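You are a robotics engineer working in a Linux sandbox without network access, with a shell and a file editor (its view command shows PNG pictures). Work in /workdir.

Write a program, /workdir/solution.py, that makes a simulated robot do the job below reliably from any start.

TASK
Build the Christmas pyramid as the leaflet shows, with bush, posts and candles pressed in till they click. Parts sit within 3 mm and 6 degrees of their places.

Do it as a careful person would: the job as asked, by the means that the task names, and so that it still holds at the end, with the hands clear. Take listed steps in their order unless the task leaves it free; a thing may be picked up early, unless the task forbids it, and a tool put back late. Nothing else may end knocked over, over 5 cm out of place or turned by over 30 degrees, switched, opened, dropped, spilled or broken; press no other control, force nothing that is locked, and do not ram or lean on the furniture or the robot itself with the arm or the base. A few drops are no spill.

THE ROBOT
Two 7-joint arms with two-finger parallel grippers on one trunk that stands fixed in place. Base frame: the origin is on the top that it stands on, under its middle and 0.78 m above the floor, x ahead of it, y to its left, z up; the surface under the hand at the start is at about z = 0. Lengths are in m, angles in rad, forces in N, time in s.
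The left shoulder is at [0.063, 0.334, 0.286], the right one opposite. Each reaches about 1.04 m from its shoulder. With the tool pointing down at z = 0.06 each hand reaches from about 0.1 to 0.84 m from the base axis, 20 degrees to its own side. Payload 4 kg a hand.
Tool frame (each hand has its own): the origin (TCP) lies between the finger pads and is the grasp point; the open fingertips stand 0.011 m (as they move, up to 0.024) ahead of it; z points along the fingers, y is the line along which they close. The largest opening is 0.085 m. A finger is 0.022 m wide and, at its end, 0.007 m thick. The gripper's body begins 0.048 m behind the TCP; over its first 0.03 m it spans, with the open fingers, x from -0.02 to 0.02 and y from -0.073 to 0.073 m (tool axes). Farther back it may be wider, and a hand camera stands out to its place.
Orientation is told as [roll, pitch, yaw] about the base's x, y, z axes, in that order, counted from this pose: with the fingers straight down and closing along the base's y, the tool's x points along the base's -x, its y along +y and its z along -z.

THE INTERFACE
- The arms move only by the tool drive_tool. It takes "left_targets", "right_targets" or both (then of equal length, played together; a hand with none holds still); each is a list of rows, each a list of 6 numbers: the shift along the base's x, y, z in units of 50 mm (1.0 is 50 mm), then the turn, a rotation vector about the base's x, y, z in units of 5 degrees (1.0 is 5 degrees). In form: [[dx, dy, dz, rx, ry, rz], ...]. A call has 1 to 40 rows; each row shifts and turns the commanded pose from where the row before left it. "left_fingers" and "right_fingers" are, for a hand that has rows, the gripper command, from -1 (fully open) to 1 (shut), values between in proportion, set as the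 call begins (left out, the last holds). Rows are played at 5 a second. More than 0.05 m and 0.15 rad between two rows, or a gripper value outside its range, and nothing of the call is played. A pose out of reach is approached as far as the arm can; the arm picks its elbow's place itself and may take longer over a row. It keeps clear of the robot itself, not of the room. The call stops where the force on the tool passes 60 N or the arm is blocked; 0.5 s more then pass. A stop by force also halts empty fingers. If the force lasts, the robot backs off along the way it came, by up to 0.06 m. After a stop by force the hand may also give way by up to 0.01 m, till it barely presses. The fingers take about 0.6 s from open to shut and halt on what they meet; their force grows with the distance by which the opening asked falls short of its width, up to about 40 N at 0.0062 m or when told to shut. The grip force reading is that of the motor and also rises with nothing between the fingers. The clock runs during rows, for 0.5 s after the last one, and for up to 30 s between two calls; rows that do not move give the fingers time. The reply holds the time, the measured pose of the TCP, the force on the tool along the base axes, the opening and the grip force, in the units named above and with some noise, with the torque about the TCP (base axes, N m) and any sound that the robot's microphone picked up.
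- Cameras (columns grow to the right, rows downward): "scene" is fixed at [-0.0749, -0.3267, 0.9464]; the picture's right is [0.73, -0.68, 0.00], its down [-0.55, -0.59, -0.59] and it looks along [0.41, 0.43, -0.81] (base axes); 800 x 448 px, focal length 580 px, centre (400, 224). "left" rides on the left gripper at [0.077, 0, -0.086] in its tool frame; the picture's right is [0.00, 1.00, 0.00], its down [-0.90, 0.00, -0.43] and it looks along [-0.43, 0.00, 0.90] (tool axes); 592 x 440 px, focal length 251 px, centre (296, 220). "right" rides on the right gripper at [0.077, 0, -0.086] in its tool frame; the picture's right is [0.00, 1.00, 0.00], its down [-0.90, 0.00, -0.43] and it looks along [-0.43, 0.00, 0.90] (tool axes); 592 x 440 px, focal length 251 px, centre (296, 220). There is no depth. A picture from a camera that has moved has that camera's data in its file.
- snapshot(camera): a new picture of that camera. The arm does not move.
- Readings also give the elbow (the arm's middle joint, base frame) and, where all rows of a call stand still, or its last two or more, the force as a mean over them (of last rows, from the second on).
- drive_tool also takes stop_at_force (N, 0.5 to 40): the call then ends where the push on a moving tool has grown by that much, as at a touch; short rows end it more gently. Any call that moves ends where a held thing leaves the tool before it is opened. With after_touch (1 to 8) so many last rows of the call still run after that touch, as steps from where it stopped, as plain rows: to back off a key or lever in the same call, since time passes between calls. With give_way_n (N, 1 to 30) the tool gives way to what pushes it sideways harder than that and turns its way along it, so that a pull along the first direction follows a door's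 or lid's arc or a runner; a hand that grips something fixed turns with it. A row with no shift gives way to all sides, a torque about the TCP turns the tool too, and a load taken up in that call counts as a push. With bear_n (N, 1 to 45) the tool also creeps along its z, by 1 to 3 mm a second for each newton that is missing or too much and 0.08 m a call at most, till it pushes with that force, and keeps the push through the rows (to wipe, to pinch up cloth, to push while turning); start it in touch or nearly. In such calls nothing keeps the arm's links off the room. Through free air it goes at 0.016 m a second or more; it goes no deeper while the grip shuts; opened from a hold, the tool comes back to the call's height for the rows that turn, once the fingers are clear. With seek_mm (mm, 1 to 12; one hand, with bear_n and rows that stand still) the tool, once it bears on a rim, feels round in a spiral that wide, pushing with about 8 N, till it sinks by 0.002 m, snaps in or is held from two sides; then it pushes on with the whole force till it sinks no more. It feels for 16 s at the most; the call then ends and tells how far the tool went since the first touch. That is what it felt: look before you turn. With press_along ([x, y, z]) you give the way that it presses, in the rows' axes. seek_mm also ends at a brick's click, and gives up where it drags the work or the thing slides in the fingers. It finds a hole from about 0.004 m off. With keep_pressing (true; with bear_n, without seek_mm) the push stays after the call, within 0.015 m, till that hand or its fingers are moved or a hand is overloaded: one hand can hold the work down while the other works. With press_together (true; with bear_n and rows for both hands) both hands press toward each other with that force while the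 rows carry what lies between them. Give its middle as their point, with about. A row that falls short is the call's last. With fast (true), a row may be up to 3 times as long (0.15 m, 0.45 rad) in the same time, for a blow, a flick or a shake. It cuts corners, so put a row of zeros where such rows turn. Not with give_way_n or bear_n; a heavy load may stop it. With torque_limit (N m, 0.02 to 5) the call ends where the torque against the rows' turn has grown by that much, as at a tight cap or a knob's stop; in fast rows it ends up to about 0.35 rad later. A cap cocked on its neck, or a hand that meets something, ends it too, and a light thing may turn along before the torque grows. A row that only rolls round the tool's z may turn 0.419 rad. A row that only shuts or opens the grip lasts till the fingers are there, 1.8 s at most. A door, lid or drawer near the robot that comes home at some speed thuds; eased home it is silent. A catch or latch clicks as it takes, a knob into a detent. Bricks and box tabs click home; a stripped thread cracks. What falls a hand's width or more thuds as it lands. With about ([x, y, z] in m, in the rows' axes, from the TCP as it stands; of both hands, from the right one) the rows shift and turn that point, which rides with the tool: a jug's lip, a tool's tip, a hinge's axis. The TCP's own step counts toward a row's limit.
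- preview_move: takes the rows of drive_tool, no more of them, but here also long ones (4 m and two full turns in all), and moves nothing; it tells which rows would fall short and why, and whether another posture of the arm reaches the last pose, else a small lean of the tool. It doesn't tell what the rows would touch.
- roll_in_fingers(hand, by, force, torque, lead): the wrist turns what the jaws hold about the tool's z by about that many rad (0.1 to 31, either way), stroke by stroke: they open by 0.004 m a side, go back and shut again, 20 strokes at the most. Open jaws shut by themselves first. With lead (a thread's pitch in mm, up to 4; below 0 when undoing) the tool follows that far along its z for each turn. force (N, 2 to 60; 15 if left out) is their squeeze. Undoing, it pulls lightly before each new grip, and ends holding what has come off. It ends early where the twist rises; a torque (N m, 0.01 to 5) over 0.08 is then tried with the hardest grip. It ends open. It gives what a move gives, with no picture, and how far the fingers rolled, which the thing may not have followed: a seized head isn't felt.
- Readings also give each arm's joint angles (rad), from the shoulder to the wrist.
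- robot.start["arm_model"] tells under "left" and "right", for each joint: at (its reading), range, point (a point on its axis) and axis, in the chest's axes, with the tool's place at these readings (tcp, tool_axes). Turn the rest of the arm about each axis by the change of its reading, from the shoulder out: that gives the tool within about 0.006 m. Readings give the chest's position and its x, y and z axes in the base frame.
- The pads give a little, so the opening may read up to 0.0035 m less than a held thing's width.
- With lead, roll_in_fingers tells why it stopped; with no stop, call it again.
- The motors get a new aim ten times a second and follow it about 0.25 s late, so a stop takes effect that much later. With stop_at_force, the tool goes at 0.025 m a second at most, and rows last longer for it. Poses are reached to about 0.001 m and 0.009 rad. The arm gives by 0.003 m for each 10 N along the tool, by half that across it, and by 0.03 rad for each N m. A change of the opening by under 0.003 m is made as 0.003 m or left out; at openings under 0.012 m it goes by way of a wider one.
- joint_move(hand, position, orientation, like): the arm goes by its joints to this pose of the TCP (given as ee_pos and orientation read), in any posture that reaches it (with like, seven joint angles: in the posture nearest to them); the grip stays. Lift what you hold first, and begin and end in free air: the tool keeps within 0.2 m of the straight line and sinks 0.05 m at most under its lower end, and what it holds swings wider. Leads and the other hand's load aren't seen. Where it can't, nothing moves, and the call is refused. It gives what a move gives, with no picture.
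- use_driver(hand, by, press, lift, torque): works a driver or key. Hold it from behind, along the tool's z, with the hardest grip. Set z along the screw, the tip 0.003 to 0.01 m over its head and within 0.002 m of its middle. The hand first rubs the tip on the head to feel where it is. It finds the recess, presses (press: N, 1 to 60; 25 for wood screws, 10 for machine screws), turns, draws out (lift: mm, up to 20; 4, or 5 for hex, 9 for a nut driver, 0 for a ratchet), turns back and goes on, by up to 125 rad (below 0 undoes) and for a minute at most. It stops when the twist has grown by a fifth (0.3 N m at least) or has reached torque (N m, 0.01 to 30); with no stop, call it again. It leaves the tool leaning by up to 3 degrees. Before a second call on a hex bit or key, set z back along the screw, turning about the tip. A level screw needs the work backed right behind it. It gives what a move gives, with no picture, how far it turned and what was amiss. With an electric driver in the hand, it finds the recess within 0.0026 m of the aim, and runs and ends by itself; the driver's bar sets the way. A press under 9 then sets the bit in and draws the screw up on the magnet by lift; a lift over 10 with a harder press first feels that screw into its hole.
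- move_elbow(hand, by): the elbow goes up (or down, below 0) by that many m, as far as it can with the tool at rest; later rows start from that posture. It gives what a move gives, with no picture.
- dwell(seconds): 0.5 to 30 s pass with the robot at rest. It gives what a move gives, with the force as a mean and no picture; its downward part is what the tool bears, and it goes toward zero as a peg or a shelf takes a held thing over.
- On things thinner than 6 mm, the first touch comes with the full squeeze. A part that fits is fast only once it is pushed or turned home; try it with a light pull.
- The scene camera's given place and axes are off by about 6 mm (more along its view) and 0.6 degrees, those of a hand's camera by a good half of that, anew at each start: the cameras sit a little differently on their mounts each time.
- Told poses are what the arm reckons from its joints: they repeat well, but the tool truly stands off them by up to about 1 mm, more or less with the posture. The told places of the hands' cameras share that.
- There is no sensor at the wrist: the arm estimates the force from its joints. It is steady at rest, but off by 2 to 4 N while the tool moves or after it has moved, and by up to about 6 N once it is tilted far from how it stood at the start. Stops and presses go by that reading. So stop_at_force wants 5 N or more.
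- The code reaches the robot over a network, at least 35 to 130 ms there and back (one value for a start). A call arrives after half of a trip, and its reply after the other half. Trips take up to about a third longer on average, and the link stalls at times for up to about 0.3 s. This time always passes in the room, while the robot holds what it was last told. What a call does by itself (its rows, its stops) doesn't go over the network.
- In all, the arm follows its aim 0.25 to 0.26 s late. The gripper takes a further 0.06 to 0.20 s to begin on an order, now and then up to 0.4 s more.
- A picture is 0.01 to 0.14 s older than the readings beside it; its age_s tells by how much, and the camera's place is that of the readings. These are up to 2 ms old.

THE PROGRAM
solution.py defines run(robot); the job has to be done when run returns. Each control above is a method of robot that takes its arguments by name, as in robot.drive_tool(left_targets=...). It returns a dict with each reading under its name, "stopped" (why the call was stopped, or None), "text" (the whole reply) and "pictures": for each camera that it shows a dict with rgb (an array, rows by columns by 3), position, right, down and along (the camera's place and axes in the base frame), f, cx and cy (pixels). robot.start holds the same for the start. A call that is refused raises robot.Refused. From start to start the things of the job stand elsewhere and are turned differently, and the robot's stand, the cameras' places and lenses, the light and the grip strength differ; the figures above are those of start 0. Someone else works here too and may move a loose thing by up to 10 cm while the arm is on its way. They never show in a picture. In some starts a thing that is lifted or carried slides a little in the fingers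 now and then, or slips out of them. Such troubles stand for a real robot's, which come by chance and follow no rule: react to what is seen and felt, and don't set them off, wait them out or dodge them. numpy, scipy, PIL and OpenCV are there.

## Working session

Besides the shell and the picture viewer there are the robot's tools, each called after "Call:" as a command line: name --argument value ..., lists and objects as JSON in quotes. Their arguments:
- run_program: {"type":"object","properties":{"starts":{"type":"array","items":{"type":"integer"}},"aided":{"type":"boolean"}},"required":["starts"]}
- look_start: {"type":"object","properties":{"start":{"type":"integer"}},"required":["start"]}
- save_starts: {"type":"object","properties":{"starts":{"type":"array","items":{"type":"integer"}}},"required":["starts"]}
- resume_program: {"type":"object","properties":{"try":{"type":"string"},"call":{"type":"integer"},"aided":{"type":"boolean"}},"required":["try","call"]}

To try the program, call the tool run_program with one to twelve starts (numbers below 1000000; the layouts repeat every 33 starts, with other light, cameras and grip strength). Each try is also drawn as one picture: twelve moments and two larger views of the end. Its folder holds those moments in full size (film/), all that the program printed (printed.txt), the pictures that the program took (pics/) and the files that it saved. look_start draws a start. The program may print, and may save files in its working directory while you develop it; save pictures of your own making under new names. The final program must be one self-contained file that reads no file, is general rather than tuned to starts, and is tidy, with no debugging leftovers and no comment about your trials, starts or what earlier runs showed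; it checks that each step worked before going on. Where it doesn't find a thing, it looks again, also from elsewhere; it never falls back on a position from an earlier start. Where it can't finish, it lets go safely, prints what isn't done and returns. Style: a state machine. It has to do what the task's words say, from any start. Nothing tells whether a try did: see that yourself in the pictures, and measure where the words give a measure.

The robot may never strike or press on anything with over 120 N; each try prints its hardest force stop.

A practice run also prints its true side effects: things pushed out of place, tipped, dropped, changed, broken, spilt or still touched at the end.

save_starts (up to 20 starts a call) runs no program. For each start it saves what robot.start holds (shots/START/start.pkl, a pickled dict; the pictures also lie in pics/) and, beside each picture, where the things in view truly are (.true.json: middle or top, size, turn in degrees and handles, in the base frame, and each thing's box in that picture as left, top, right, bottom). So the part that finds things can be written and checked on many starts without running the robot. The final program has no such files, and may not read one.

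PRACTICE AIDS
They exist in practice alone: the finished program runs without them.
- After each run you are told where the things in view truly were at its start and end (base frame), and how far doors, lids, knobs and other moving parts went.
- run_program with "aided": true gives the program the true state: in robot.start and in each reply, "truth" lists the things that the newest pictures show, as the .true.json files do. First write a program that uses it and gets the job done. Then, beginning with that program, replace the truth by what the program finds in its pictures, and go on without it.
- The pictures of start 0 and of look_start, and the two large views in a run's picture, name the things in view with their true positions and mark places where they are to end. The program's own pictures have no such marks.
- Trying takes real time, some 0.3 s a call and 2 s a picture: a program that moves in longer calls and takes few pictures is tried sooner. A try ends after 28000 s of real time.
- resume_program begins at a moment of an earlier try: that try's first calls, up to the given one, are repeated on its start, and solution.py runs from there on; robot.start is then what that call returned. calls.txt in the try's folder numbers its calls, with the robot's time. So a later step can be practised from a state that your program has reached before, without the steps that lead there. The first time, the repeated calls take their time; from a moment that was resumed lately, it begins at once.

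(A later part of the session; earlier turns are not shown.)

```bash
cd /workdir; cat src/50_vision.py src/55_calibrate.py src/58_search.py
```

```text
# ---------------------------------------------------------------- pictures

def sample(image, points):
    """The image's values at an array of (column, row) places, interpolated."""
    flat = np.ascontiguousarray(points, np.float32).reshape(len(points), -1, 2)
    values = cv2.remap(image, flat, None, cv2.INTER_LINEAR, borderMode=cv2.BORDER_REPLICATE)
    return values.reshape(*points.shape[:-1], *image.shape[2:])


# Ranges of log(red / green), log(green / blue) and log(brightness) for each paint.
PAINTS = {
    "mat": ((-0.10, 0.02), (0.15, 0.27), (3.3, 5.2)),
    "dark": ((0.27, 0.55), (0.12, 0.42), (3.0, 4.8)),
    "wood": ((0.17, 0.32), (0.32, 0.50), (4.2, 5.6)),
    "white": ((0.0, 0.18), (0.02, 0.20), (4.9, 5.6)),
    "steel": ((0.05, 0.22), (0.0, 0.30), (3.5, 5.6)),
    "brass": ((0.0, 0.36), (0.62, 2.0), (2.8, 5.6)),
    "green": ((-0.9, -0.28), (0.3, 0.8), (2.8, 4.8)),
    "red": ((0.62, 2.5), (0.0, 0.5), (2.8, 5.2)),
}
FOOT_TONE = (0.365, 0.27)
HEADINGS = 8


def tones(rgb):
    level = np.log(rgb + np.float32(4))
    return np.stack([level[..., 0] - level[..., 1], level[..., 1] - level[..., 2],
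                     np.log(rgb.mean(-1, dtype=np.float32) + 4)], -1)


def in_sight(points, eye, bodies):
    """Which of the points no body hides from an eye."""
    seen = np.ones(len(points), bool)
    if len(points) and len(bodies):
        middle = points.mean(0)
        reach = np.linalg.norm(points - middle, axis=1).max()
        for (shape, place), aside in zip(bodies, segment_distance(middles(bodies), eye, middle)):
            if aside < shape.radius + reach:
                back = inverse(place)
                seen[seen] = ~shape.hides(carry(back, points[seen]), carry(back, eye))
    return seen


class Mount:
    """Where a hand's camera truly sits relative to its told place, and its colour cast."""

    def __init__(self):
        self.error = np.eye(4)
        self.cast = np.zeros(3, np.float32)
        self.known = False


class View:
    """One picture of a hand's camera; `passing` are the bodies that stood about only while it was taken."""

    TINTS = np.array([[1 / 3, 1 / 3, 1 / 3], [1.3, -1.3, 0], [0.6, 0.6, -1.2]], np.float32)

    def __init__(self, picture, mount, opening, passing=()):
        self.rgb, self.mount, self.passing = np.asarray(picture["rgb"]), mount, passing
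        u, _, vt = np.linalg.svd(np.array([picture["right"], picture["down"], picture["along"]]).T)
        self.told = pose(picture["position"], u @ vt)
        self.focal, self.centre = picture["f"], np.array([picture["cx"], picture["cy"]]) - 0.5
        self.tints = (32 * cv2.GaussianBlur(self.rgb.astype(np.float32), (0, 0), 0.6) @ self.TINTS.T).astype(np.int16)
        self.free = self.clear_of_hand(opening)

    @property
    def camera(self):
        return self.told @ self.mount.error

    def clear_of_hand(self, opening):
        mask = np.ones(self.rgb.shape[:2], np.uint8)
        for solid in jaws_shape(half_mm(opening)).solids:
            seen = carry(inverse(LENS @ self.mount.error), solid.skin(8 * MM))
            seen = seen[seen[:, 2] > 0.01]
            hull = cv2.convexHull((self.centre + self.focal * seen[:, :2] / seen[:, 2:]).round().astype(np.int32))
            cv2.fillConvexPoly(mask, hull, 0)
        mask[[0, -1]] = mask[:, [0, -1]] = 0
        return cv2.erode(mask, np.ones((5, 5), np.uint8))

    def project(self, points):
        seen = carry(inverse(self.camera), points)
        depth = seen[..., 2:]
        return np.where(depth > 0.01, self.centre + self.focal * seen[..., :2] / np.maximum(depth, 0.01), -9.0)

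    def lookup(self, image, pixels):
        """The nearest values of an image; its border stands for all that lies outside."""
        columns = np.clip(pixels[..., 0] + 0.5, 0, image.shape[1] - 1).astype(np.intp)
        rows = np.clip(pixels[..., 1] + 0.5, 0, image.shape[0] - 1).astype(np.intp)
        return image[rows, columns]

    def shows(self, points):
        return self.lookup(self.free, self.project(points)) > 0

    def likeness(self, paint, rgb):
        """How well colours agree with a paint, from 0 to 1."""
        low, high = np.array(PAINTS[paint], np.float32).T
        tone = tones(rgb) - self.mount.cast
        off = np.maximum(0, np.maximum(low - tone, tone - high)) / np.float32([0.04, 0.05, 0.15])
        return np.exp(-0.5 * (off ** 2).sum(-1))

    def evidence(self, paint):
        """For each heading, a half-size map of how near an edge of that heading lies beside this paint."""
        tints = self.tints / np.float32(32)
        dx, dy = (cv2.Sobel(tints, -1, *order, scale=1 / 8) for order in ((1, 0), (0, 1)))
        xx, xy, yy = (cv2.blur(np.einsum("ijk,ijk->ij", a, b), (3, 3)) for a, b in ((dx, dx), (dx, dy), (dy, dy)))
        power = np.hypot(xx - yy, 2 * xy) * 100 / np.maximum(tints[..., 0], 25)
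        painted = self.likeness(paint, cv2.blur(self.rgb, (2, 2)))
        strength = power / (power + 4.0 ** 2) * (0.15 + 0.85 * cv2.dilate(painted, np.ones((5, 5))))
        heading, maps = np.arctan2(2 * xy, xx - yy), []
        for k in range(HEADINGS):
            level = strength * np.maximum(0, np.cos(heading - k * 2 * math.pi / HEADINGS)) ** 2
            level = cv2.GaussianBlur(cv2.dilate(level, np.ones((3, 3))), (0, 0), 1.0)
            maps.append(np.where(self.free > 0, level, 0.35)[::2, ::2])
        maps = np.pad(np.array(maps)[:, 1:-1, 1:-1], ((0, 0), (1, 1), (1, 1)), constant_values=0.35)
        return (255 * maps).astype(np.uint8)

    def contour(self, shape, place, others=()):
        """The part of a shape's contour that this picture shows, in the shape's own frame."""
        eye = self.camera[:3, 3]
        rows = shape.contour(carry(inverse(place), eye))
        points = carry(place, rows[0])
        keep = self.shows(points)
        keep[keep] = in_sight(points[keep], eye, [*others, *(body for body in self.passing if body[0] is not shape)])
        return [r[keep] for r in rows]

    def across(self, points, tangents):
        """Pixels of edge points, the edges' normals in the picture, and the pixels that a metre of edge covers."""
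        pixels = self.project(points)
        along = (self.project(points + 1e-4 * tangents) - pixels) / 1e-4
        length = np.linalg.norm(along, axis=1)
        return pixels, np.c_[along[:, 1], -along[:, 0]] / np.maximum(length, 1e-9)[:, None], length

    def edges_near(self, pixels, normals, reach):
        """Offsets and strengths (0 to 1) of the picture's edges along each normal."""
        offsets = np.arange(-reach - 1.5, reach + 1.6, 0.5)
        line = pixels[:, None] + offsets[:, None] * normals[:, None]
        side = np.c_[-normals[:, 1], normals[:, 0]][:, None]
        before, level, after = (sample(self.tints, line + k * side) / np.float32(32) for k in (-1, 0, 1))
        level = (before + level + after) / 3
        scale = np.sqrt(np.maximum(level[:, 1:-1, 0], 25) / 100)
        change = np.linalg.norm(level[:, 2:] - level[:, :-2], axis=2) / scale
        sideways = np.linalg.norm(after - before, axis=2)[:, 1:-1] / (2 * scale)
        low, top, high = change[:, :-2], change[:, 1:-1], change[:, 2:]
        peak = (top > low) & (top >= high) & (sideways[:, 1:-1] < 0.6 * top)
        exact = offsets[2:-2] + 0.25 * (high - low) / np.maximum(2 * top - low - high, 1e-6)
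        return exact, np.where(peak, top ** 2 / (top ** 2 + 5.0 ** 2), 0)

    def match(self, points, tangents, slack):
        """For each edge point: its offset from the likeliest edge, a weight, and the offset's gradient in space."""
        pixels, normals, length = self.across(points, tangents)
        camera = self.camera
        seen = carry(inverse(camera), points)
        slack *= float(np.clip(0.11 / np.median(seen[:, 2]), 1, 2.5))
        offsets, strengths = self.edges_near(pixels, normals, math.ceil(2.5 * slack))
        likely = strengths * np.exp(-0.5 * (np.minimum(abs(offsets), 50) / slack) ** 2)
        rows, best = np.arange(len(points)), likely.argmax(1)
        gradient = self.focal / seen[:, 2:] * np.c_[normals, -(normals * seen[:, :2]).sum(1) / seen[:, 2]]
        share = np.minimum(1, length * MM)
        return np.clip(offsets[rows, best], -50, 50), likely[rows, best], share, gradient @ camera[:3, :3].T


@dataclass
class Fit:
    place: np.ndarray
    score: float
    count: float


def best_fit(fits):
    return max(fits, key=lambda fit: fit.score)


def refine(shape, start, views, spread, others=(), slacks=(3, 2.5, 2, 1.5, 1.2, 1, 0.8, 0.8), axes=None, pivot=None):
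    """Fits a shape's pose to the edges in the views.

    spread: how far the pose may be from the start, as three shifts and three turns along `axes`.
    """
    pivot = shape.middle if pivot is None else pivot
    frame = np.kron(np.eye(2), np.eye(3) if axes is None else axes)
    prior = frame @ np.diag(1 / np.asarray(spread, float) ** 2) @ frame.T
    place, score, count = start, 0.0, 0.0
    for index, slack in enumerate(slacks):
        if index % 3 == 0:
            contours = [v.contour(shape, place, others) for v in views]
        centre = carry(place, pivot)
        off = np.r_[centre - carry(start, pivot), rotvec(place @ inverse(start))]
        normal, right, score, count = prior.copy(), -prior @ off, 0.0, 0.0
        for view, (points, tangents, _, _) in zip(views, contours):
            if len(points) < 6:
                continue
            points = carry(place, points)
            offset, likely, share, gradient = view.match(points, tangents @ place[:3, :3].T, slack)
            rows = np.c_[gradient, np.cross(points - centre, gradient)]
            weight = likely * share / max(1.0, share.sum() / 150)
            normal += rows.T @ (rows * weight[:, None])
            right += rows.T @ (offset * weight)
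            score, count = score + likely @ share, count + share.sum()
        place = nudge(place, np.linalg.solve(normal, right), centre)
    return Fit(place, score / max(count, 10.0), count)


def calibrate(mount, views, shape, start):
    """Fits a camera's mount together with the pose of a thing on the mat that it saw from several sides."""
    place, size = start, 12 + 6 * len(views)
    start = pose((*start[:2, 3], MAT_TOP), turn(Z * yaw_of(start)))
    spread = np.r_[[6 * MM] * 3, [0.6 * DEG] * 3, 20 * MM, 20 * MM, 0.4 * MM, 0.2 * DEG, 0.2 * DEG, 10 * DEG,
                   np.tile([0.3 * MM] * 3 + [0.0005] * 3, len(views))]
    sway = np.zeros((len(views), 6))
    for slack in (7, 6, 5, 4, 4, 3, 3, 2, 2, 1.5, 1.5, 1, 1, 1, 0.8, 0.8, 0.8):
        off = np.r_[mount.error[:3, 3], rotvec(mount.error), place[:3, 3] - start[:3, 3],
                    rotvec(place @ inverse(start)), sway.ravel()]
        normal, right = np.diag(1 / spread ** 2), -off / spread ** 2
        for i, view in enumerate(views):
            seen = nudge(place, sway[i], place[:3, 3])
            points, tangents, _, _ = view.contour(shape, seen)
            points, camera = carry(seen, points), view.camera
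            offset, likely, share, gradient = view.match(points, tangents @ seen[:3, :3].T, slack)
            rows = np.zeros((len(points), size))
            rows[:, :3] = -gradient @ camera[:3, :3]
            rows[:, 3:6] = -np.cross(points - camera[:3, 3], gradient) @ camera[:3, :3]
            rows[:, 6:12] = rows[:, 12 + 6 * i:18 + 6 * i] = np.c_[gradient, np.cross(points - place[:3, 3], gradient)]
            normal += rows.T @ (rows * (likely * share)[:, None])
            right += rows.T @ (offset * likely * share)
        step = np.linalg.solve(normal, right)
        mount.error = mount.error @ pose(step[:3], turn(step[3:6]))
        place, sway = nudge(place, step[6:12], place[:3, 3]), sway + step[12:].reshape(-1, 6)
    return place


# ---------------------------------------------------------------- finding parts

TILE = 0.048
SHIFTS = np.array([(x, y, 0) for x in np.arange(-22, 23, 4) for y in np.arange(-22, 23, 4)], np.float32) * MM


def laid(shape, rotation, spot):
    """The pose of a shape turned this way, with its middle over a spot and its lowest point on it."""
    height = (shape.skin @ rotation[2]).min()
    return pose(spot - (rotation @ shape.middle) * (1, 1, 0) - height * Z, rotation)


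def rest_turn(yaw, roll, pitch):
    return turn(Z * yaw) @ turn(Y * pitch * DEG) @ turn(X * roll * DEG)


@functools.cache
def lies(kind):
    """Each way in which a part can lie at the origin, finely enough for a first match."""
    out = []
    for roll, pitch in kind.rests:
        upright = (roll, pitch) == (0, 0)
        span = 2 * math.pi / (max(kind.folds, 1) if upright else 1)
        count = 1 if upright and not kind.folds else math.ceil(span * min(kind.shape.radius, 0.09) / (7 * MM))
        out += [laid(kind.shape, rest_turn(span * k / count, roll, pitch), np.zeros(3)) for k in range(count)]
    return np.array(out)


@functools.cache
def sketch(shape, direction):
    """A few contour points, with tangents and paints, as seen from about this direction."""
    look = unit(direction)
    points, tangents, _, paints = shape.contour(shape.middle + 0.3 * look)
    length = np.cumsum(np.linalg.norm(np.cross(tangents, look), axis=1))
    picks = np.searchsorted(length, steps(40, 1) * length[-1])
    return points[picks], tangents[picks], np.searchsorted(shape.palette, paints[picks])


def tile_scores(kind, view, maps, spot):
    """How well the picture's edges agree with each lie at each shift round a spot."""
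    places, camera = lies(kind), view.camera
    turns, origins = places[:, :3, :3], places[:, :3, 3] + spot
    looks = unit(np.einsum("hji,hj->hi", turns, camera[:3, 3] - origins) - kind.shape.middle)
    points, tangents, paints = map(np.array, zip(*(sketch(kind.shape, tuple(d)) for d in (4 * looks).round())))
    seen = (points @ turns.transpose(0, 2, 1) + (origins - camera[:3, 3])[:, None]) @ camera[:3, :3]
    along = tangents @ turns.transpose(0, 2, 1) @ camera[:3, :3]
    along = along[..., :2] - seen[..., :2] * along[..., 2:] / np.maximum(seen[..., 2:], 0.01)
    heading = (np.arctan2(along[..., 0], -along[..., 1]) * HEADINGS / math.pi).round().astype(np.int32) % HEADINGS
    x, y, z = (seen[..., k, None].astype(np.float32) + (SHIFTS @ camera[:3, k]).astype(np.float32) for k in range(3))
    scale = np.float32(view.focal / 2) / np.maximum(z, np.float32(0.01))
    height, width = maps.shape[2:]
    columns = np.clip(x * scale + np.float32(view.centre[0] / 2 + 0.5), 0, width - 1).astype(np.int32)
    rows = np.clip(y * scale + np.float32(view.centre[1] / 2 + 0.5), 0, height - 1).astype(np.int32)
    layer = ((paints * HEADINGS + heading) * height).astype(np.int32)
    return maps.take((layer[..., None] + rows) * width + columns).mean(1, dtype=np.float32) / 255


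def painted(shape, place, views, others=()):
    """How well the colours on a shape's visible skin agree with its paints."""
    found = [np.zeros(0)]
    for view in views:
        points, _, outward, paints = view.contour(shape, place, others)
        rim = outward.any(1)
        pixels = view.project(carry(place, points[rim]))
        inward = unit(pixels - view.project(carry(place, points[rim] + 1e-4 * outward[rim])))
        colours = view.lookup(view.rgb, pixels + 2 * inward)
        found += [view.likeness(paint, colours[paints[rim] == paint]) for paint in shape.palette]
    found = np.concatenate(found)
    return float(found.sum() / max(len(found), 10))


def nearest_views(views, point, count):
    return sorted((v for v in views if v.shows(point)), key=lambda v: np.linalg.norm(v.camera[:3, 3] - point))[:count]


def settle(kind, start, views, world, others):
    """Fits a loose part from a rough pose; it counts as lying level where that fits as well."""
    shape, slacks = kind.shape, (4, 3, 3, 2, 2, 1.5, 1.2, 1, 0.8)
    fit = refine(shape, start, views, [6 * MM] * 3 + [12 * DEG] * 3, others, slacks)
    sunk = -world.height(shape, fit.place)
    if sunk > 1.5 * MM:
        raised = shifted(fit.place, (sunk - 0.5 * MM) * Z)
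        fit = refine(shape, raised, views, [3 * MM, 3 * MM, 0.2 * MM] + [3 * DEG] * 3, others, slacks[3:])
    if (0, 0) in kind.rests and lean_of(fit.place) < 20 * DEG:
        spot = carry(fit.place, shape.middle)
        upright = pose((*spot[:2], world.floor(spot, kind)), swing(fit.place[:3, 2], Z) @ fit.place[:3, :3])
        level = refine(shape, upright, views, [4 * MM, 4 * MM, 0.7 * MM, 0.1 * DEG, 0.1 * DEG, 6 * DEG], others, slacks[3:])
        if level.score > fit.score - 0.02:
            fit = level
    fit.score *= 0.5 + 0.5 * min(1.0, painted(shape, fit.place, views, others) / 0.7)
    return fit


def locate(kind, start, views, world, others=()):
    """Fits a loose part; a vane looks much the same upside down, so it is tried both ways."""
    fits = [settle(kind, start, views, world, others)]
    if kind is VANE and fits[0].score > 0.3:
        fits.append(settle(kind, fits[0].place @ BLADE_FLIP, views, world, others))
    return max(fits, key=lambda fit: fit.score + 0.01 * fit.place[2, 2])


def locate_in_stand(kind, stand, views, world, others):
    """Fits a slim part that may lean far in its stand."""
    pivot, spread = 4 * MM * Z, [0.7 * MM] * 3 + [3 * DEG] * 2 + [0.01 * DEG]
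    leans = np.concatenate([[0 * X]] + [5 * ring * DEG * circle(6 * ring) for ring in (1, 2, 3)])
    fits = (refine(kind.shape, nudge(stand, np.r_[0, 0, 0, lean], carry(stand, pivot)), views, spread, others,
                   (3, 2, 1.5, 1), pivot=pivot) for lean in leans)
    return locate(kind, best_fit(fits).place, views, world, others)


def overlap(shape, place, other, where):
    """Whether two shapes would stand in each other."""
    if np.linalg.norm(carry(place, shape.middle) - carry(where, other.middle)) > shape.radius + other.radius:
        return False
    points = carry(inverse(where) @ place, shape.skin[::3])
    return (other.distance(points) < 2 * MM).mean() > 0.25


def search(kind, views, box, world, others=(), count=1, known=()):
    """The best fits for a kind of part within a box (x0, x1, y0, y1) on the table, best first."""
    shape, maps, guesses = kind.shape, {}, []
    for x, y in itertools.product(np.arange(box[0] + TILE / 2, box[1] + TILE / 2, TILE),
                                  np.arange(box[2] + TILE / 2, box[3] + TILE / 2, TILE)):
        spot = np.array([x, y, np.mean([world.floor((x + dx, y + dy), kind) for dx, dy, _ in SHIFTS[::13]])])
        near = nearest_views(views, spot + 0.015 * Z, 3)
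        probes = spot + np.concatenate([1.5 * SHIFTS + z * Z for z in (0.008, 0.024)])
        if not near or np.mean([v.likeness(shape.main_paint, v.lookup(v.rgb, v.project(probes))) for v in near], 0).max() < 0.6:
            continue
        for view in near:
            if view not in maps:
                maps[view] = np.array([view.evidence(paint) for paint in shape.palette])
        scores = np.mean([tile_scores(kind, view, maps[view], spot) for view in near], 0)
        for lie in np.argsort(-scores.max(1))[:3]:
            guesses.append((scores[lie].max(), shifted(lies(kind)[lie], spot + SHIFTS[scores[lie].argmax()])))
    fits, tried = list(known), 0
    for score, place in sorted(guesses, key=lambda guess: -guess[0]):
        if score < 0.3 or tried >= 12 + 9 * count:
            break
        if not any(overlap(shape, place, *other) for other in others):
            fits.append(locate(kind, place, nearest_views(views, carry(place, shape.middle), 4), world, others))
            tried += 1
    best = []
    for fit in sorted(fits, key=lambda fit: -fit.score):
        if not any(overlap(shape, fit.place, *other) for other in [*others, *((shape, b.place) for b in best)]):
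            best.append(fit)
    return best


def find_mat(views, foot):
    """The mat under the foot, as a shape and its pose."""
    cell, size = 3 * MM, 400
    grid = foot[:3, 3] + cell * np.stack(np.broadcast_arrays(*(np.ogrid[:size, :size]), size / 2), -1) - cell * size / 2
    votes, counts = np.zeros((2, size, size))
    for view in views:
        shown = view.shows(grid)
        votes += shown * view.likeness("mat", view.lookup(view.rgb, view.project(grid)))
        counts += shown
    green = cv2.morphologyEx((votes > 0.55 * np.maximum(counts, 1)).astype(np.uint8), cv2.MORPH_OPEN, np.ones((7, 7)))
    labels, _ = ndimage.label(green | (np.linalg.norm(grid - foot[:3, 3], axis=2) < 0.14))
    points = grid[labels == labels[size // 2, size // 2]][:, :2]
    (x, y), (length, width), angle = cv2.minAreaRect((points / MM).astype(np.float32))
    slab = Shape([Prism("mat", rect(-length / 2, length / 2, -width / 2, width / 2), -20, 0)], 50)
    return slab, pose((x * MM, y * MM, MAT_TOP), turn(Z * angle * DEG))
```

```bash
cd /workdir; cat src/60_hand.py src/65_world.py
```

```text
# ---------------------------------------------------------------- the arms

GIVE = 0.44 * MM    # by which an arm yields to each newton


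class Failed(Exception):
    """Something did not go as planned; the state machine takes it from there."""


class NoWay(Failed):
    """A hand cannot get to a pose."""


class Link:
    """The robot, with its newest readings."""

    def __init__(self, robot):
        self.robot, self.readings = robot, dict(robot.start)
        self.clicked = False

    def call(self, control, **arguments):
        try:
            reply = getattr(self.robot, control)(**arguments)
        except self.robot.Refused as refusal:
            raise NoWay(f"{control} was refused: {refusal}") from refusal
        self.readings.update(reply)
        for sound in re.findall(r"snap|click|pop", str(reply.get("heard"))):
            self.clicked = sound != "pop"
        return reply


class Hand:
    """One arm with its gripper, its camera and the part that it holds."""

    def __init__(self, link, name):
        self.link, self.name, self.side = link, name, 1 if name == "left" else -1
        self.arm = Kinematics(link.readings["arm_model"][name], np.array(link.readings["chest position"]))
        self.mount = Mount()
        self.other = self.load = self.grip = None
        self.parking = pose((0.30, 0.63 * self.side, 0.33), tool_turn(math.pi + 0.5 * self.side))
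        self.parked_links = self.links(self.arm.best(self.parking)[0])

    def reading(self, key):
        return np.array(self.link.readings[f"{self.name}_{key}"], float)

    @property
    def tool(self):
        return pose(self.reading("ee_pos"), Rotation.from_euler("xyz", self.reading("orientation")).as_matrix() @ DOWN)

    @property
    def joints(self):
        return self.reading("joint angles")

    @property
    def opening(self):
        return float(self.reading("grip_width"))

    @property
    def shape(self):
        return hand_shape(half_mm(self.opening))

    @property
    def held(self):
        """The pose of the part in the fingers."""
        return self.tool @ self.grip

    @property
    def has_lost_load(self):
        return self.load is not None and self.opening < 2 * MM

    def links(self, joints):
        """The arm and the hand as ample capsules: two ends and a radius each."""
        elbow, wrist, tool = self.arm.forward(joints)
        return [(self.arm.shoulder, elbow, 0.08), (elbow, wrist, 0.08), (wrist, carry(tool, -0.06 * Z), 0.1)]

    def call(self, control, **arguments):
        reply = self.link.call(control, **arguments)
        if self.load:
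            self.load.place = self.held
            if reply.get("stopped"):
                self.link.call("dwell", seconds=1.0)
            if self.has_lost_load:
                raise Failed(f"the {self.load.kind.name} slipped out")
        return reply

    def drive(self, moves, **options):
        """Plays moves of a shift and a turn each, one in a row, and lets the arm settle."""
        rows = np.array([*moves, np.zeros(6)]) / np.repeat([0.05, 5 * DEG], 3)
        return self.call("drive_tool", **{f"{self.name}_targets": rows.tolist()}, **options)

    def step(self, shift, spin=(0, 0, 0), speed=0.12, **options):
        """Shifts and turns the tool in a straight line."""
        count = max(np.linalg.norm(shift) / (0.2 * speed), np.linalg.norm(spin) / 0.1)
        count = min(39, max(1, math.ceil(count)))
        return self.drive([np.r_[shift, spin] / count] * count, **options)

    def move(self, goal, speed=0.12, **options):
        for _ in range(2):
            stopped = self.step(*np.split(difference(self.tool, goal), 2), speed, **options)["stopped"]
            if stopped or gap(self.tool, goal)[0] < 1.5 * MM:
                break
        self.expect(goal)

    def follow(self, tools):
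        """Passes through tool poses that lie close together."""
        self.drive([difference(a, b) for a, b in itertools.pairwise([self.tool, *tools])], stop_at_force=12)
        self.expect(tools[-1])

    def sink(self, direction, way, force=4.0):
        """Feels forward in short strides until a force builds up or a click sounds, and leaves no push behind."""
        start, idle, clicked = self.tool[:3, 3], self.reading("wrist_force"), self.link.clicked
        asked = lag = 0.0
        while asked < way - 0.1 * MM and lag < force * GIVE and self.link.clicked == clicked:
            stride = min(4.5 * MM, way - asked)
            if self.step(stride * direction, speed=0.025)["stopped"]:
                raise Failed(f"the {self.name} hand was stopped")
            asked += stride
            lag = asked - (self.tool[:3, 3] - start) @ direction
            log('    sink', asked * 1000, 'lag', lag * 1000, self.reading('wrist_force') - idle, detail=True)  #dev
            if (idle - self.reading("wrist_force")) @ direction > force + 4:
                break
        if lag > 1.2 * MM:
            self.step(-(lag - 0.3 * MM) * direction, speed=0.05)

    def move_joints(self, goal, joints, splits=2):
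        """Goes straight from joint angles to joint angles; a swing that the robot finds too wide is halved."""
        try:
            self.call("joint_move", hand=self.name, position=goal[:3, 3].tolist(), like=joints.tolist(),
                      orientation=Rotation.from_matrix(goal[:3, :3] @ DOWN).as_euler("xyz").tolist())
        except NoWay:
            if not splits:
                raise
            middle = (self.joints + joints) / 2
            self.move_joints(self.arm.forward(middle)[2], middle, splits - 1)
            self.move_joints(goal, joints, splits - 1)
        self.expect(goal)

    def expect(self, goal):
        distance, angle = gap(self.tool, goal)
        if distance > 4 * MM or angle > 2.5 * DEG:
            raise NoWay(f"the {self.name} hand ended {distance / MM:.0f} mm and {angle / DEG:.0f} degrees short")

    def shut(self):
        self.drive([np.zeros(6)] * 2, **{f"{self.name}_fingers": 1.0})

    def open(self, opening):
        for _ in range(2):
            self.drive([np.zeros(6)] * 2, **{f"{self.name}_fingers": float(np.clip(1 - 2 * opening / WIDEST, -1, 1))})
            if abs(self.opening - opening) < 3.5 * MM:
                return
        raise Failed(f"the {self.name} fingers are blocked")

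    def look(self):
        picture = self.call("snapshot", camera=self.name)["pictures"][self.name]
        loads = [hand.load.body for hand in (self, self.other) if hand.load]
        return View(picture, self.mount, self.opening, [*loads, (self.other.shape, self.other.tool)])


# ---------------------------------------------------------------- what stands where

@dataclass(eq=False)
class Thing:
    kind: Kind
    place: np.ndarray
    parent: object = None       # the thing that it has been fitted to
    seat: int = None
    fast: bool = False          # it has clicked
    doubted: bool = False       # fitted, but not seen in its seat

    @property
    def body(self):
        return self.kind.shape, self.place

    @property
    def middle(self):
        return carry(self.place, self.kind.shape.middle)


def block(x0, x1, y0, y1, height):
    """A keep-out zone on the table; sizes in m."""
    return Shape([Prism("pad", np.array(rect(x0, x1, y0, y1)) / MM, -50, height / MM)], 200), pose()


def nearness(shape, place, bodies, far=0.025):
    """How near a shape comes to some bodies, up to `far`."""
    back, points = inverse(place), carry(place, shape.sparse)
    low, high = points.min(0) - far, points.max(0) + far
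    for (other, where), distance in zip(bodies, shape.distance(carry(back, middles(bodies)))):
        if distance - other.radius < far:
            skin = carry(where, other.skin)
            skin = skin[((skin > low) & (skin < high)).all(1)]
            if len(skin):
                far = min(far, shape.distance(carry(back, skin)).min())
    return far


class World:
    """The parts, and the zones that the hands keep out of."""

    def __init__(self, hands):
        self.hands, self.things, self.stands = hands, [], []
        self.mat = None
        self.zones = [block(-0.2, 1.0, -0.9, 0.9, 0.19), block(0.58, 1.0, -0.5, 0.5, 0.28)]

    def furnish(self, mat):
        """Replaces the blanket zones by the leaflet behind the mat and the clutter beside it."""
        self.mat = mat
        corners = carry(mat[1], mat[0].solids[0].outline)
        (_, right, _), (back, _, _) = corners.min(0), corners.max(0)
        leaflet = Shape([Prism("pad", [(0, -50), (300, -50), (300, 275), (150, 275), (0, 10)], -185, 185,
                               pose(rotation=np.array([X, Z, -Y]).T))], 200)
        self.zones = [(leaflet, pose((back, self.first(FOOT).place[1, 3], 0))),
                      block(0.44, 0.9, right - 0.6, right - 0.025, 0.075), block(0.1, 0.9, right - 0.6, right - 0.13, 0.16),
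                      block(0.1, 0.44, right - 0.6, right - 0.035, 0.055)]

    def all(self, kind):
        return [t for t in self.things if t.kind is kind]

    def first(self, kind):
        return next(iter(self.all(kind)), None)

    def fitted(self, kind):
        return [t for t in self.all(kind) if t.parent]

    def loose(self, kind):
        return [t for t in self.all(kind) if not t.parent]

    def missing(self, kind):
        return kind.count - sum(not t.doubted for t in self.all(kind))

    def bodies(self, *skipped):
        return [t.body for t in self.things if t not in skipped] + self.stands

    def add(self, kind, place):
        """Notes a loose part; if all of its kind were counted, it is one that has left its seat."""
        if len(self.all(kind)) == kind.count:
            self.remove(next(t for t in self.all(kind) if t.doubted))
        self.things.append(Thing(kind, place))

    def remove(self, thing):
        for child in [t for t in self.things if t.parent is thing]:
            self.remove(child)
        self.things.remove(thing)

    def shift(self, thing, place):
        """Moves a thing together with all that has been fitted to it."""
        for child in self.things:
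            if child.parent is thing:
                self.shift(child, place @ inverse(thing.place) @ child.place)
        thing.place = place

    def floor(self, point, kind):
        """The height of what a loose part would lie on."""
        if kind is FOOT:
            return MAT_TOP
        slab, place = self.mat
        if math.dist(point[:2], self.first(FOOT).place[:2, 3]) < 0.1:
            return MAT_TOP + 20 * MM
        return MAT_TOP if slab.distance(carry(inverse(place), [(point[0], point[1], 0)]))[0] < 0 else 0.0

    def height(self, shape, place):
        """How far a shape stays over the table and the mat."""
        points = carry(place, shape.sparse)
        if self.mat is None or points[:, 2].min() > 0.04:
            return points[:, 2].min()
        return min(points[:, 2].min(), self.mat[0].distance(carry(inverse(self.mat[1]), points)).min())

    def robot_room(self, shape, place, other_arm):
        """How near a shape comes to the trunk and to the links of the other arm."""
        links = [(0 * Z, 0.13 * Z, 0.075), (0.13 * Z, 0.9 * Z - 0.07 * X, 0.045), *other_arm,
                 *((level(hand.arm.shoulder), hand.arm.shoulder, 0.062) for hand in self.hands)]
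        points = carry(place, shape.sparse)
        return min(segment_distance(points, a, b).min() - radius for a, b, radius in links)

    def zone_room(self, points):
        return np.min([zone.distance(carry(inverse(where), points)) for zone, where in self.zones], 0)

    def clearance(self, shape, place, other_arm, skipped=None):
        """How near a shape comes to the things and the zones; negative too where it touches the robot."""
        robot = self.robot_room(shape, place, other_arm)
        if robot < 0:
            return robot
        return min(nearness(shape, place, self.bodies(skipped)), self.zone_room(carry(place, shape.sparse)).min())

    def forearm_room(self, hand, joints):
        elbow, wrist, _ = hand.arm.forward(joints)
        if min(elbow[2], wrist[2]) > 0.36:
            return math.inf
        spine = np.linspace(elbow, wrist, 12)
        return min(shape.distance(carry(inverse(where), spine)).min() for shape, where in self.zones + self.bodies()) - 0.06

    def room(self, hand, tool):
        """The least distance of a hand and its load, at this tool pose, from anything."""
        bodies, other_arm = [(hand.shape, tool)], hand.other.links(hand.other.joints)
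        if hand.load:
            bodies.append((hand.load.kind.shape, tool @ hand.grip))
        return min(min(self.clearance(*body, other_arm, hand.load), self.height(*body)) for body in bodies)

    def passable(self, hand, start, goal, margin):
        """Whether a straight move keeps a margin, or at least the room that it starts with."""
        distance, angle = gap(start, goal)
        room = self.room(hand, start)
        margin, share = min(margin, room - 0.5 * MM), 0.0
        while share < 1 and room > margin:
            share = min(1.0, share + max(room, 8 * MM) / max(distance + 0.15 * angle, MM))
            room = self.room(hand, between(start, goal, share))
        return room > margin

    def way_out(self, thing):
        """How far a part has to go straight up to come clear of the things round it."""
        for rise in np.arange(0.02, 0.2, 0.005):
            if nearness(thing.kind.shape, shifted(thing.place, rise * Z), self.bodies(thing)) > 4 * MM:
                return rise + 5 * MM
        return 0.025


# ---------------------------------------------------------------- getting about

def clearings(world, hand, tool, like, margin):
    """Ways from a pose to where the hand has room to swing: upward, and inward where the arm cannot rise."""
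    inward, corners, slope = unit(level(hand.arm.shoulder - tool[:3, 3])), [tool], None
    for rise in (0, 0.03, 0.03, 0.04, 0.05, 0.06, 0.07):
        if rise and corners[-1][2, 3] > 0.4:
            return
        for share in (0, 1, 2.5):
            raised = shifted(corners[-1], rise * (Z + share * inward))
            joints = hand.arm.nearest(raised, like)
            if joints is not None and (not rise or world.passable(hand, corners[-1], raised, 1 * MM)):
                break
        else:
            return
        if rise:
            corners, slope = (corners[:-1] if share == slope else corners) + [raised], share
        if world.room(hand, raised) > margin:
            yield corners, joints


def swingable(world, hand, first, last, margin):
    """Whether the straight way from one posture to another is clear and stays over the table."""
    way = max(abs(last - first).max(), 4 * gap(hand.arm.forward(first)[2], hand.arm.forward(last)[2])[0])
    path = [first + share * (last - first) for share in steps(way, 4 * margin)]
    tools = [hand.arm.forward(posture)[2] for posture in path]
    return (all(tool[0, 3] > 0 and abs(tool[1, 3]) < 0.85 and tool[2, 3] < 0.75 for tool in tools)
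            and all(world.room(hand, tool) > margin for tool in tools[::3] + tools[1::3] + tools[2::3])
            and all(world.forearm_room(hand, posture) > 0.01 for posture in path))


def routes(world, hand, start, joints, goal, margin):
    """Clear ways between two tool poses: up as little as needed, across by the joints, and down."""
    pairs = itertools.product(clearings(world, hand, start, joints, margin),
                              clearings(world, hand, goal, hand.arm.best(goal)[0], margin))
    for (up, first), (down, last) in sorted(pairs, key=lambda pair: sum(way[-1][2, 3] for way, _ in pair)):
        if swingable(world, hand, first if len(up) > 1 else joints, last, margin):
            yield up[1:], down[::-1], last


def travel(world, hand, goal, margin=0.02):
    """Takes a hand to a tool pose; the way is planned anew if the arm takes another posture as it rises."""
    for _ in range(3):
        up, down, joints = next(routes(world, hand, hand.tool, hand.joints, goal, margin), ((), (), None))
        for tool in up:
            hand.move(tool)
        if up and not swingable(world, hand, hand.joints, joints, 0.8 * margin):
            continue
        if not down:
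            break
        hand.move_joints(down[0], joints)
        for tool in down[1:]:
            hand.move(tool)
        return
    raise NoWay(f"the {hand.name} hand has no clear way")


def go(world, hand, goal):
    """Moves a hand straight to a pose close by; else it travels there, if need be by way of open air."""
    distance, angle = gap(hand.tool, goal)
    joints = hand.arm.nearest(goal, hand.joints)
    if distance < 0.2 and angle < 0.3 and joints is not None and world.passable(hand, hand.tool, goal, 4 * MM):
        hand.move(goal)
        return
    vias = [pose((x, y * hand.side, 0.38), tool_turn(math.pi + yaw * hand.side))
            for yaw in (0, -1.3, 1.3) for x, y in ((0.42, 0.2), (0.36, 0.48))]
    for margin, via in itertools.product((0.02, 0.011), [None, *vias]):
        try:
            if via is not None:
                if not any(routes(world, hand, via, hand.arm.best(via)[0], goal, margin)):
                    continue
                log('detour', margin, tooleul(via))  #dev
                travel(world, hand, via, margin)
            travel(world, hand, goal, margin)
            return
        except NoWay:
            continue
    raise NoWay(f"the {hand.name} hand has no clear way")


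# ---------------------------------------------------------------- where to look from

def facing(point, rotation, distance):
    """The tool pose at which the camera has a point well in view."""
    return pose(point - rotation @ (LENS[:3, 3] + distance * unit((-0.17, 0, 1))), rotation)


def ring(world, hand, point, distance):
    """Tool poses that show a point from many sides."""
    heading, tools = math.pi + 0.5 * math.atan2(*(point - hand.arm.shoulder)[1::-1]), []
    for yaw, pitch, roll in ((70, 0, 0), (40, 18, 0), (20, 0, 25), (0, -12, 0), (-20, 0, -22), (-50, 15, 0), (-80, 0, 0)):
        rotation = tool_turn(heading + hand.side * yaw * DEG, pitch * DEG, hand.side * roll * DEG)
        choices = (facing(point, rotation, distance + extra) for extra in (0, 0.04, 0.08))
        tools += itertools.islice((t for t in choices if hand.arm.best(t)[1] < 2 and world.room(hand, t) > 0.02), 1)
    return tools


def sees(hand, tool, points, blockers):
    """The share of the points that a hand's camera would have in plain view."""
    camera = tool @ LENS
    seen = carry(inverse(camera), points)
    plain = (abs(seen[:, 0]) < 1.0 * seen[:, 2]) & (abs(seen[:, 1]) < 0.78 * seen[:, 2])
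    bodies = [(jaws_shape(half_mm(hand.opening)), tool), *blockers]
    if hand.load:
        bodies.append((hand.load.kind.shape, tool @ hand.grip))
    return (plain & in_sight(points, camera[:3, 3], bodies)).mean()


def viewpoints(world, hand, base, point, skipped, count):
    """Tool poses near a base pose that show a point from directions as different as may be."""
    points, blockers = point + 8 * MM * circle(6), world.bodies(hand.load, *skipped)
    like, choices = hand.arm.best(base)[0], []
    for rise, reach, way in itertools.product((0.02, 0.06, 0.11), (0.05, 0.09), circle(8)):
        tool = shifted(base, rise * Z + reach * way)
        share = sees(hand, tool, points, blockers)
        if share > 0.6 and hand.arm.nearest(tool, like) is not None and world.room(hand, tool) > 0.012:
            eye = carry(tool, LENS[:3, 3]) - point
            choices.append((tool, unit(eye), share - 2.5 * np.linalg.norm(eye)))
    chosen, directions = [], [unit(carry(base, LENS[:3, 3]) - point)] if count == 1 else []
    while choices and len(chosen) < count:
        tool, direction, _ = choices.pop(int(np.argmax(
            [merit + 1.5 * min([0.6] + [np.linalg.norm(look - d) for d in directions]) for _, look, merit in choices])))
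        chosen.append(tool)
        directions.append(direction)
    return chosen


def slide_information(hand, eye, blockers):
    """How much the edges that an eye sees of a held part tell of its shift and turn between the pads."""
    tool, place = hand.tool, hand.held
    points, tangents, _, _ = hand.load.kind.shape.contour(carry(inverse(place), eye))
    seen = in_sight(carry(place, points), eye, blockers)
    points, tangents = carry(place, points[seen]), tangents[seen] @ place[:3, :3].T
    normals = np.cross(tangents, points - eye) / ((points - eye) ** 2).sum(1)[:, None]
    rows = np.c_[normals @ tool[:3, (0, 2)], np.cross(points - tool[:3, 3], normals) @ tool[:3, 1] / 0.03]
    return rows.T @ rows


def arms_apart(links, others):
    return min(segment_distance(np.linspace(a, b, 8), c, d).min() - r - s for a, b, r in links for c, d, s in others)


def side_views(world, worker, tools):
    """Poses, best first, from which the other hand sees a held part and keeps clear of the worker at these tool poses."""
    helper, part = worker.other, worker.load
    point, things = (part.middle + part.place[:3, 3]) / 2, world.bodies(part)
    postures = [worker.joints] + [worker.arm.nearest(tool, worker.joints) for tool in tools]
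    sweep = [link for joints in postures if joints is not None for link in worker.links(joints)]
    jaws = jaws_shape(half_mm(worker.opening)), worker.tool
    known = slide_information(worker, carry(worker.tool, LENS[:3, 3]), [jaws]) + 10 * np.eye(3)
    rim, blockers = carry(world.first(FOOT).place, 0.105 * circle(12) + 0.02 * Z), [(worker.shape, worker.tool), *things]
    choices = []
    for yaw, pitch, spin in itertools.product(steps(16, 1) * 2 * math.pi, (45, 65), (0, -1, 1)):
        rotation = tool_turn(yaw, pitch * DEG) @ turn(Z * spin * math.pi / 2)
        for distance in (0.23, 0.27, 0.32):
            tool = facing(point, rotation, distance)
            joints, cost = helper.arm.best(tool)
            if (cost < 3 and arms_apart(helper.links(joints), sweep) > 0.015 and world.room(helper, tool) > 0.021
                    and world.forearm_room(helper, joints) > 0.02):
                told = known + slide_information(worker, carry(tool, LENS[:3, 3]), blockers)
                merit = np.log(np.linalg.det(told)) + 2 * min(0.5, sees(helper, tool, rim, []))
                choices.append((merit - 0.3 * cost - 0.3 * abs(joints - helper.joints).max(), tool))
                break
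    return [tool for _, tool in sorted(choices, key=lambda choice: -choice[0])]
```

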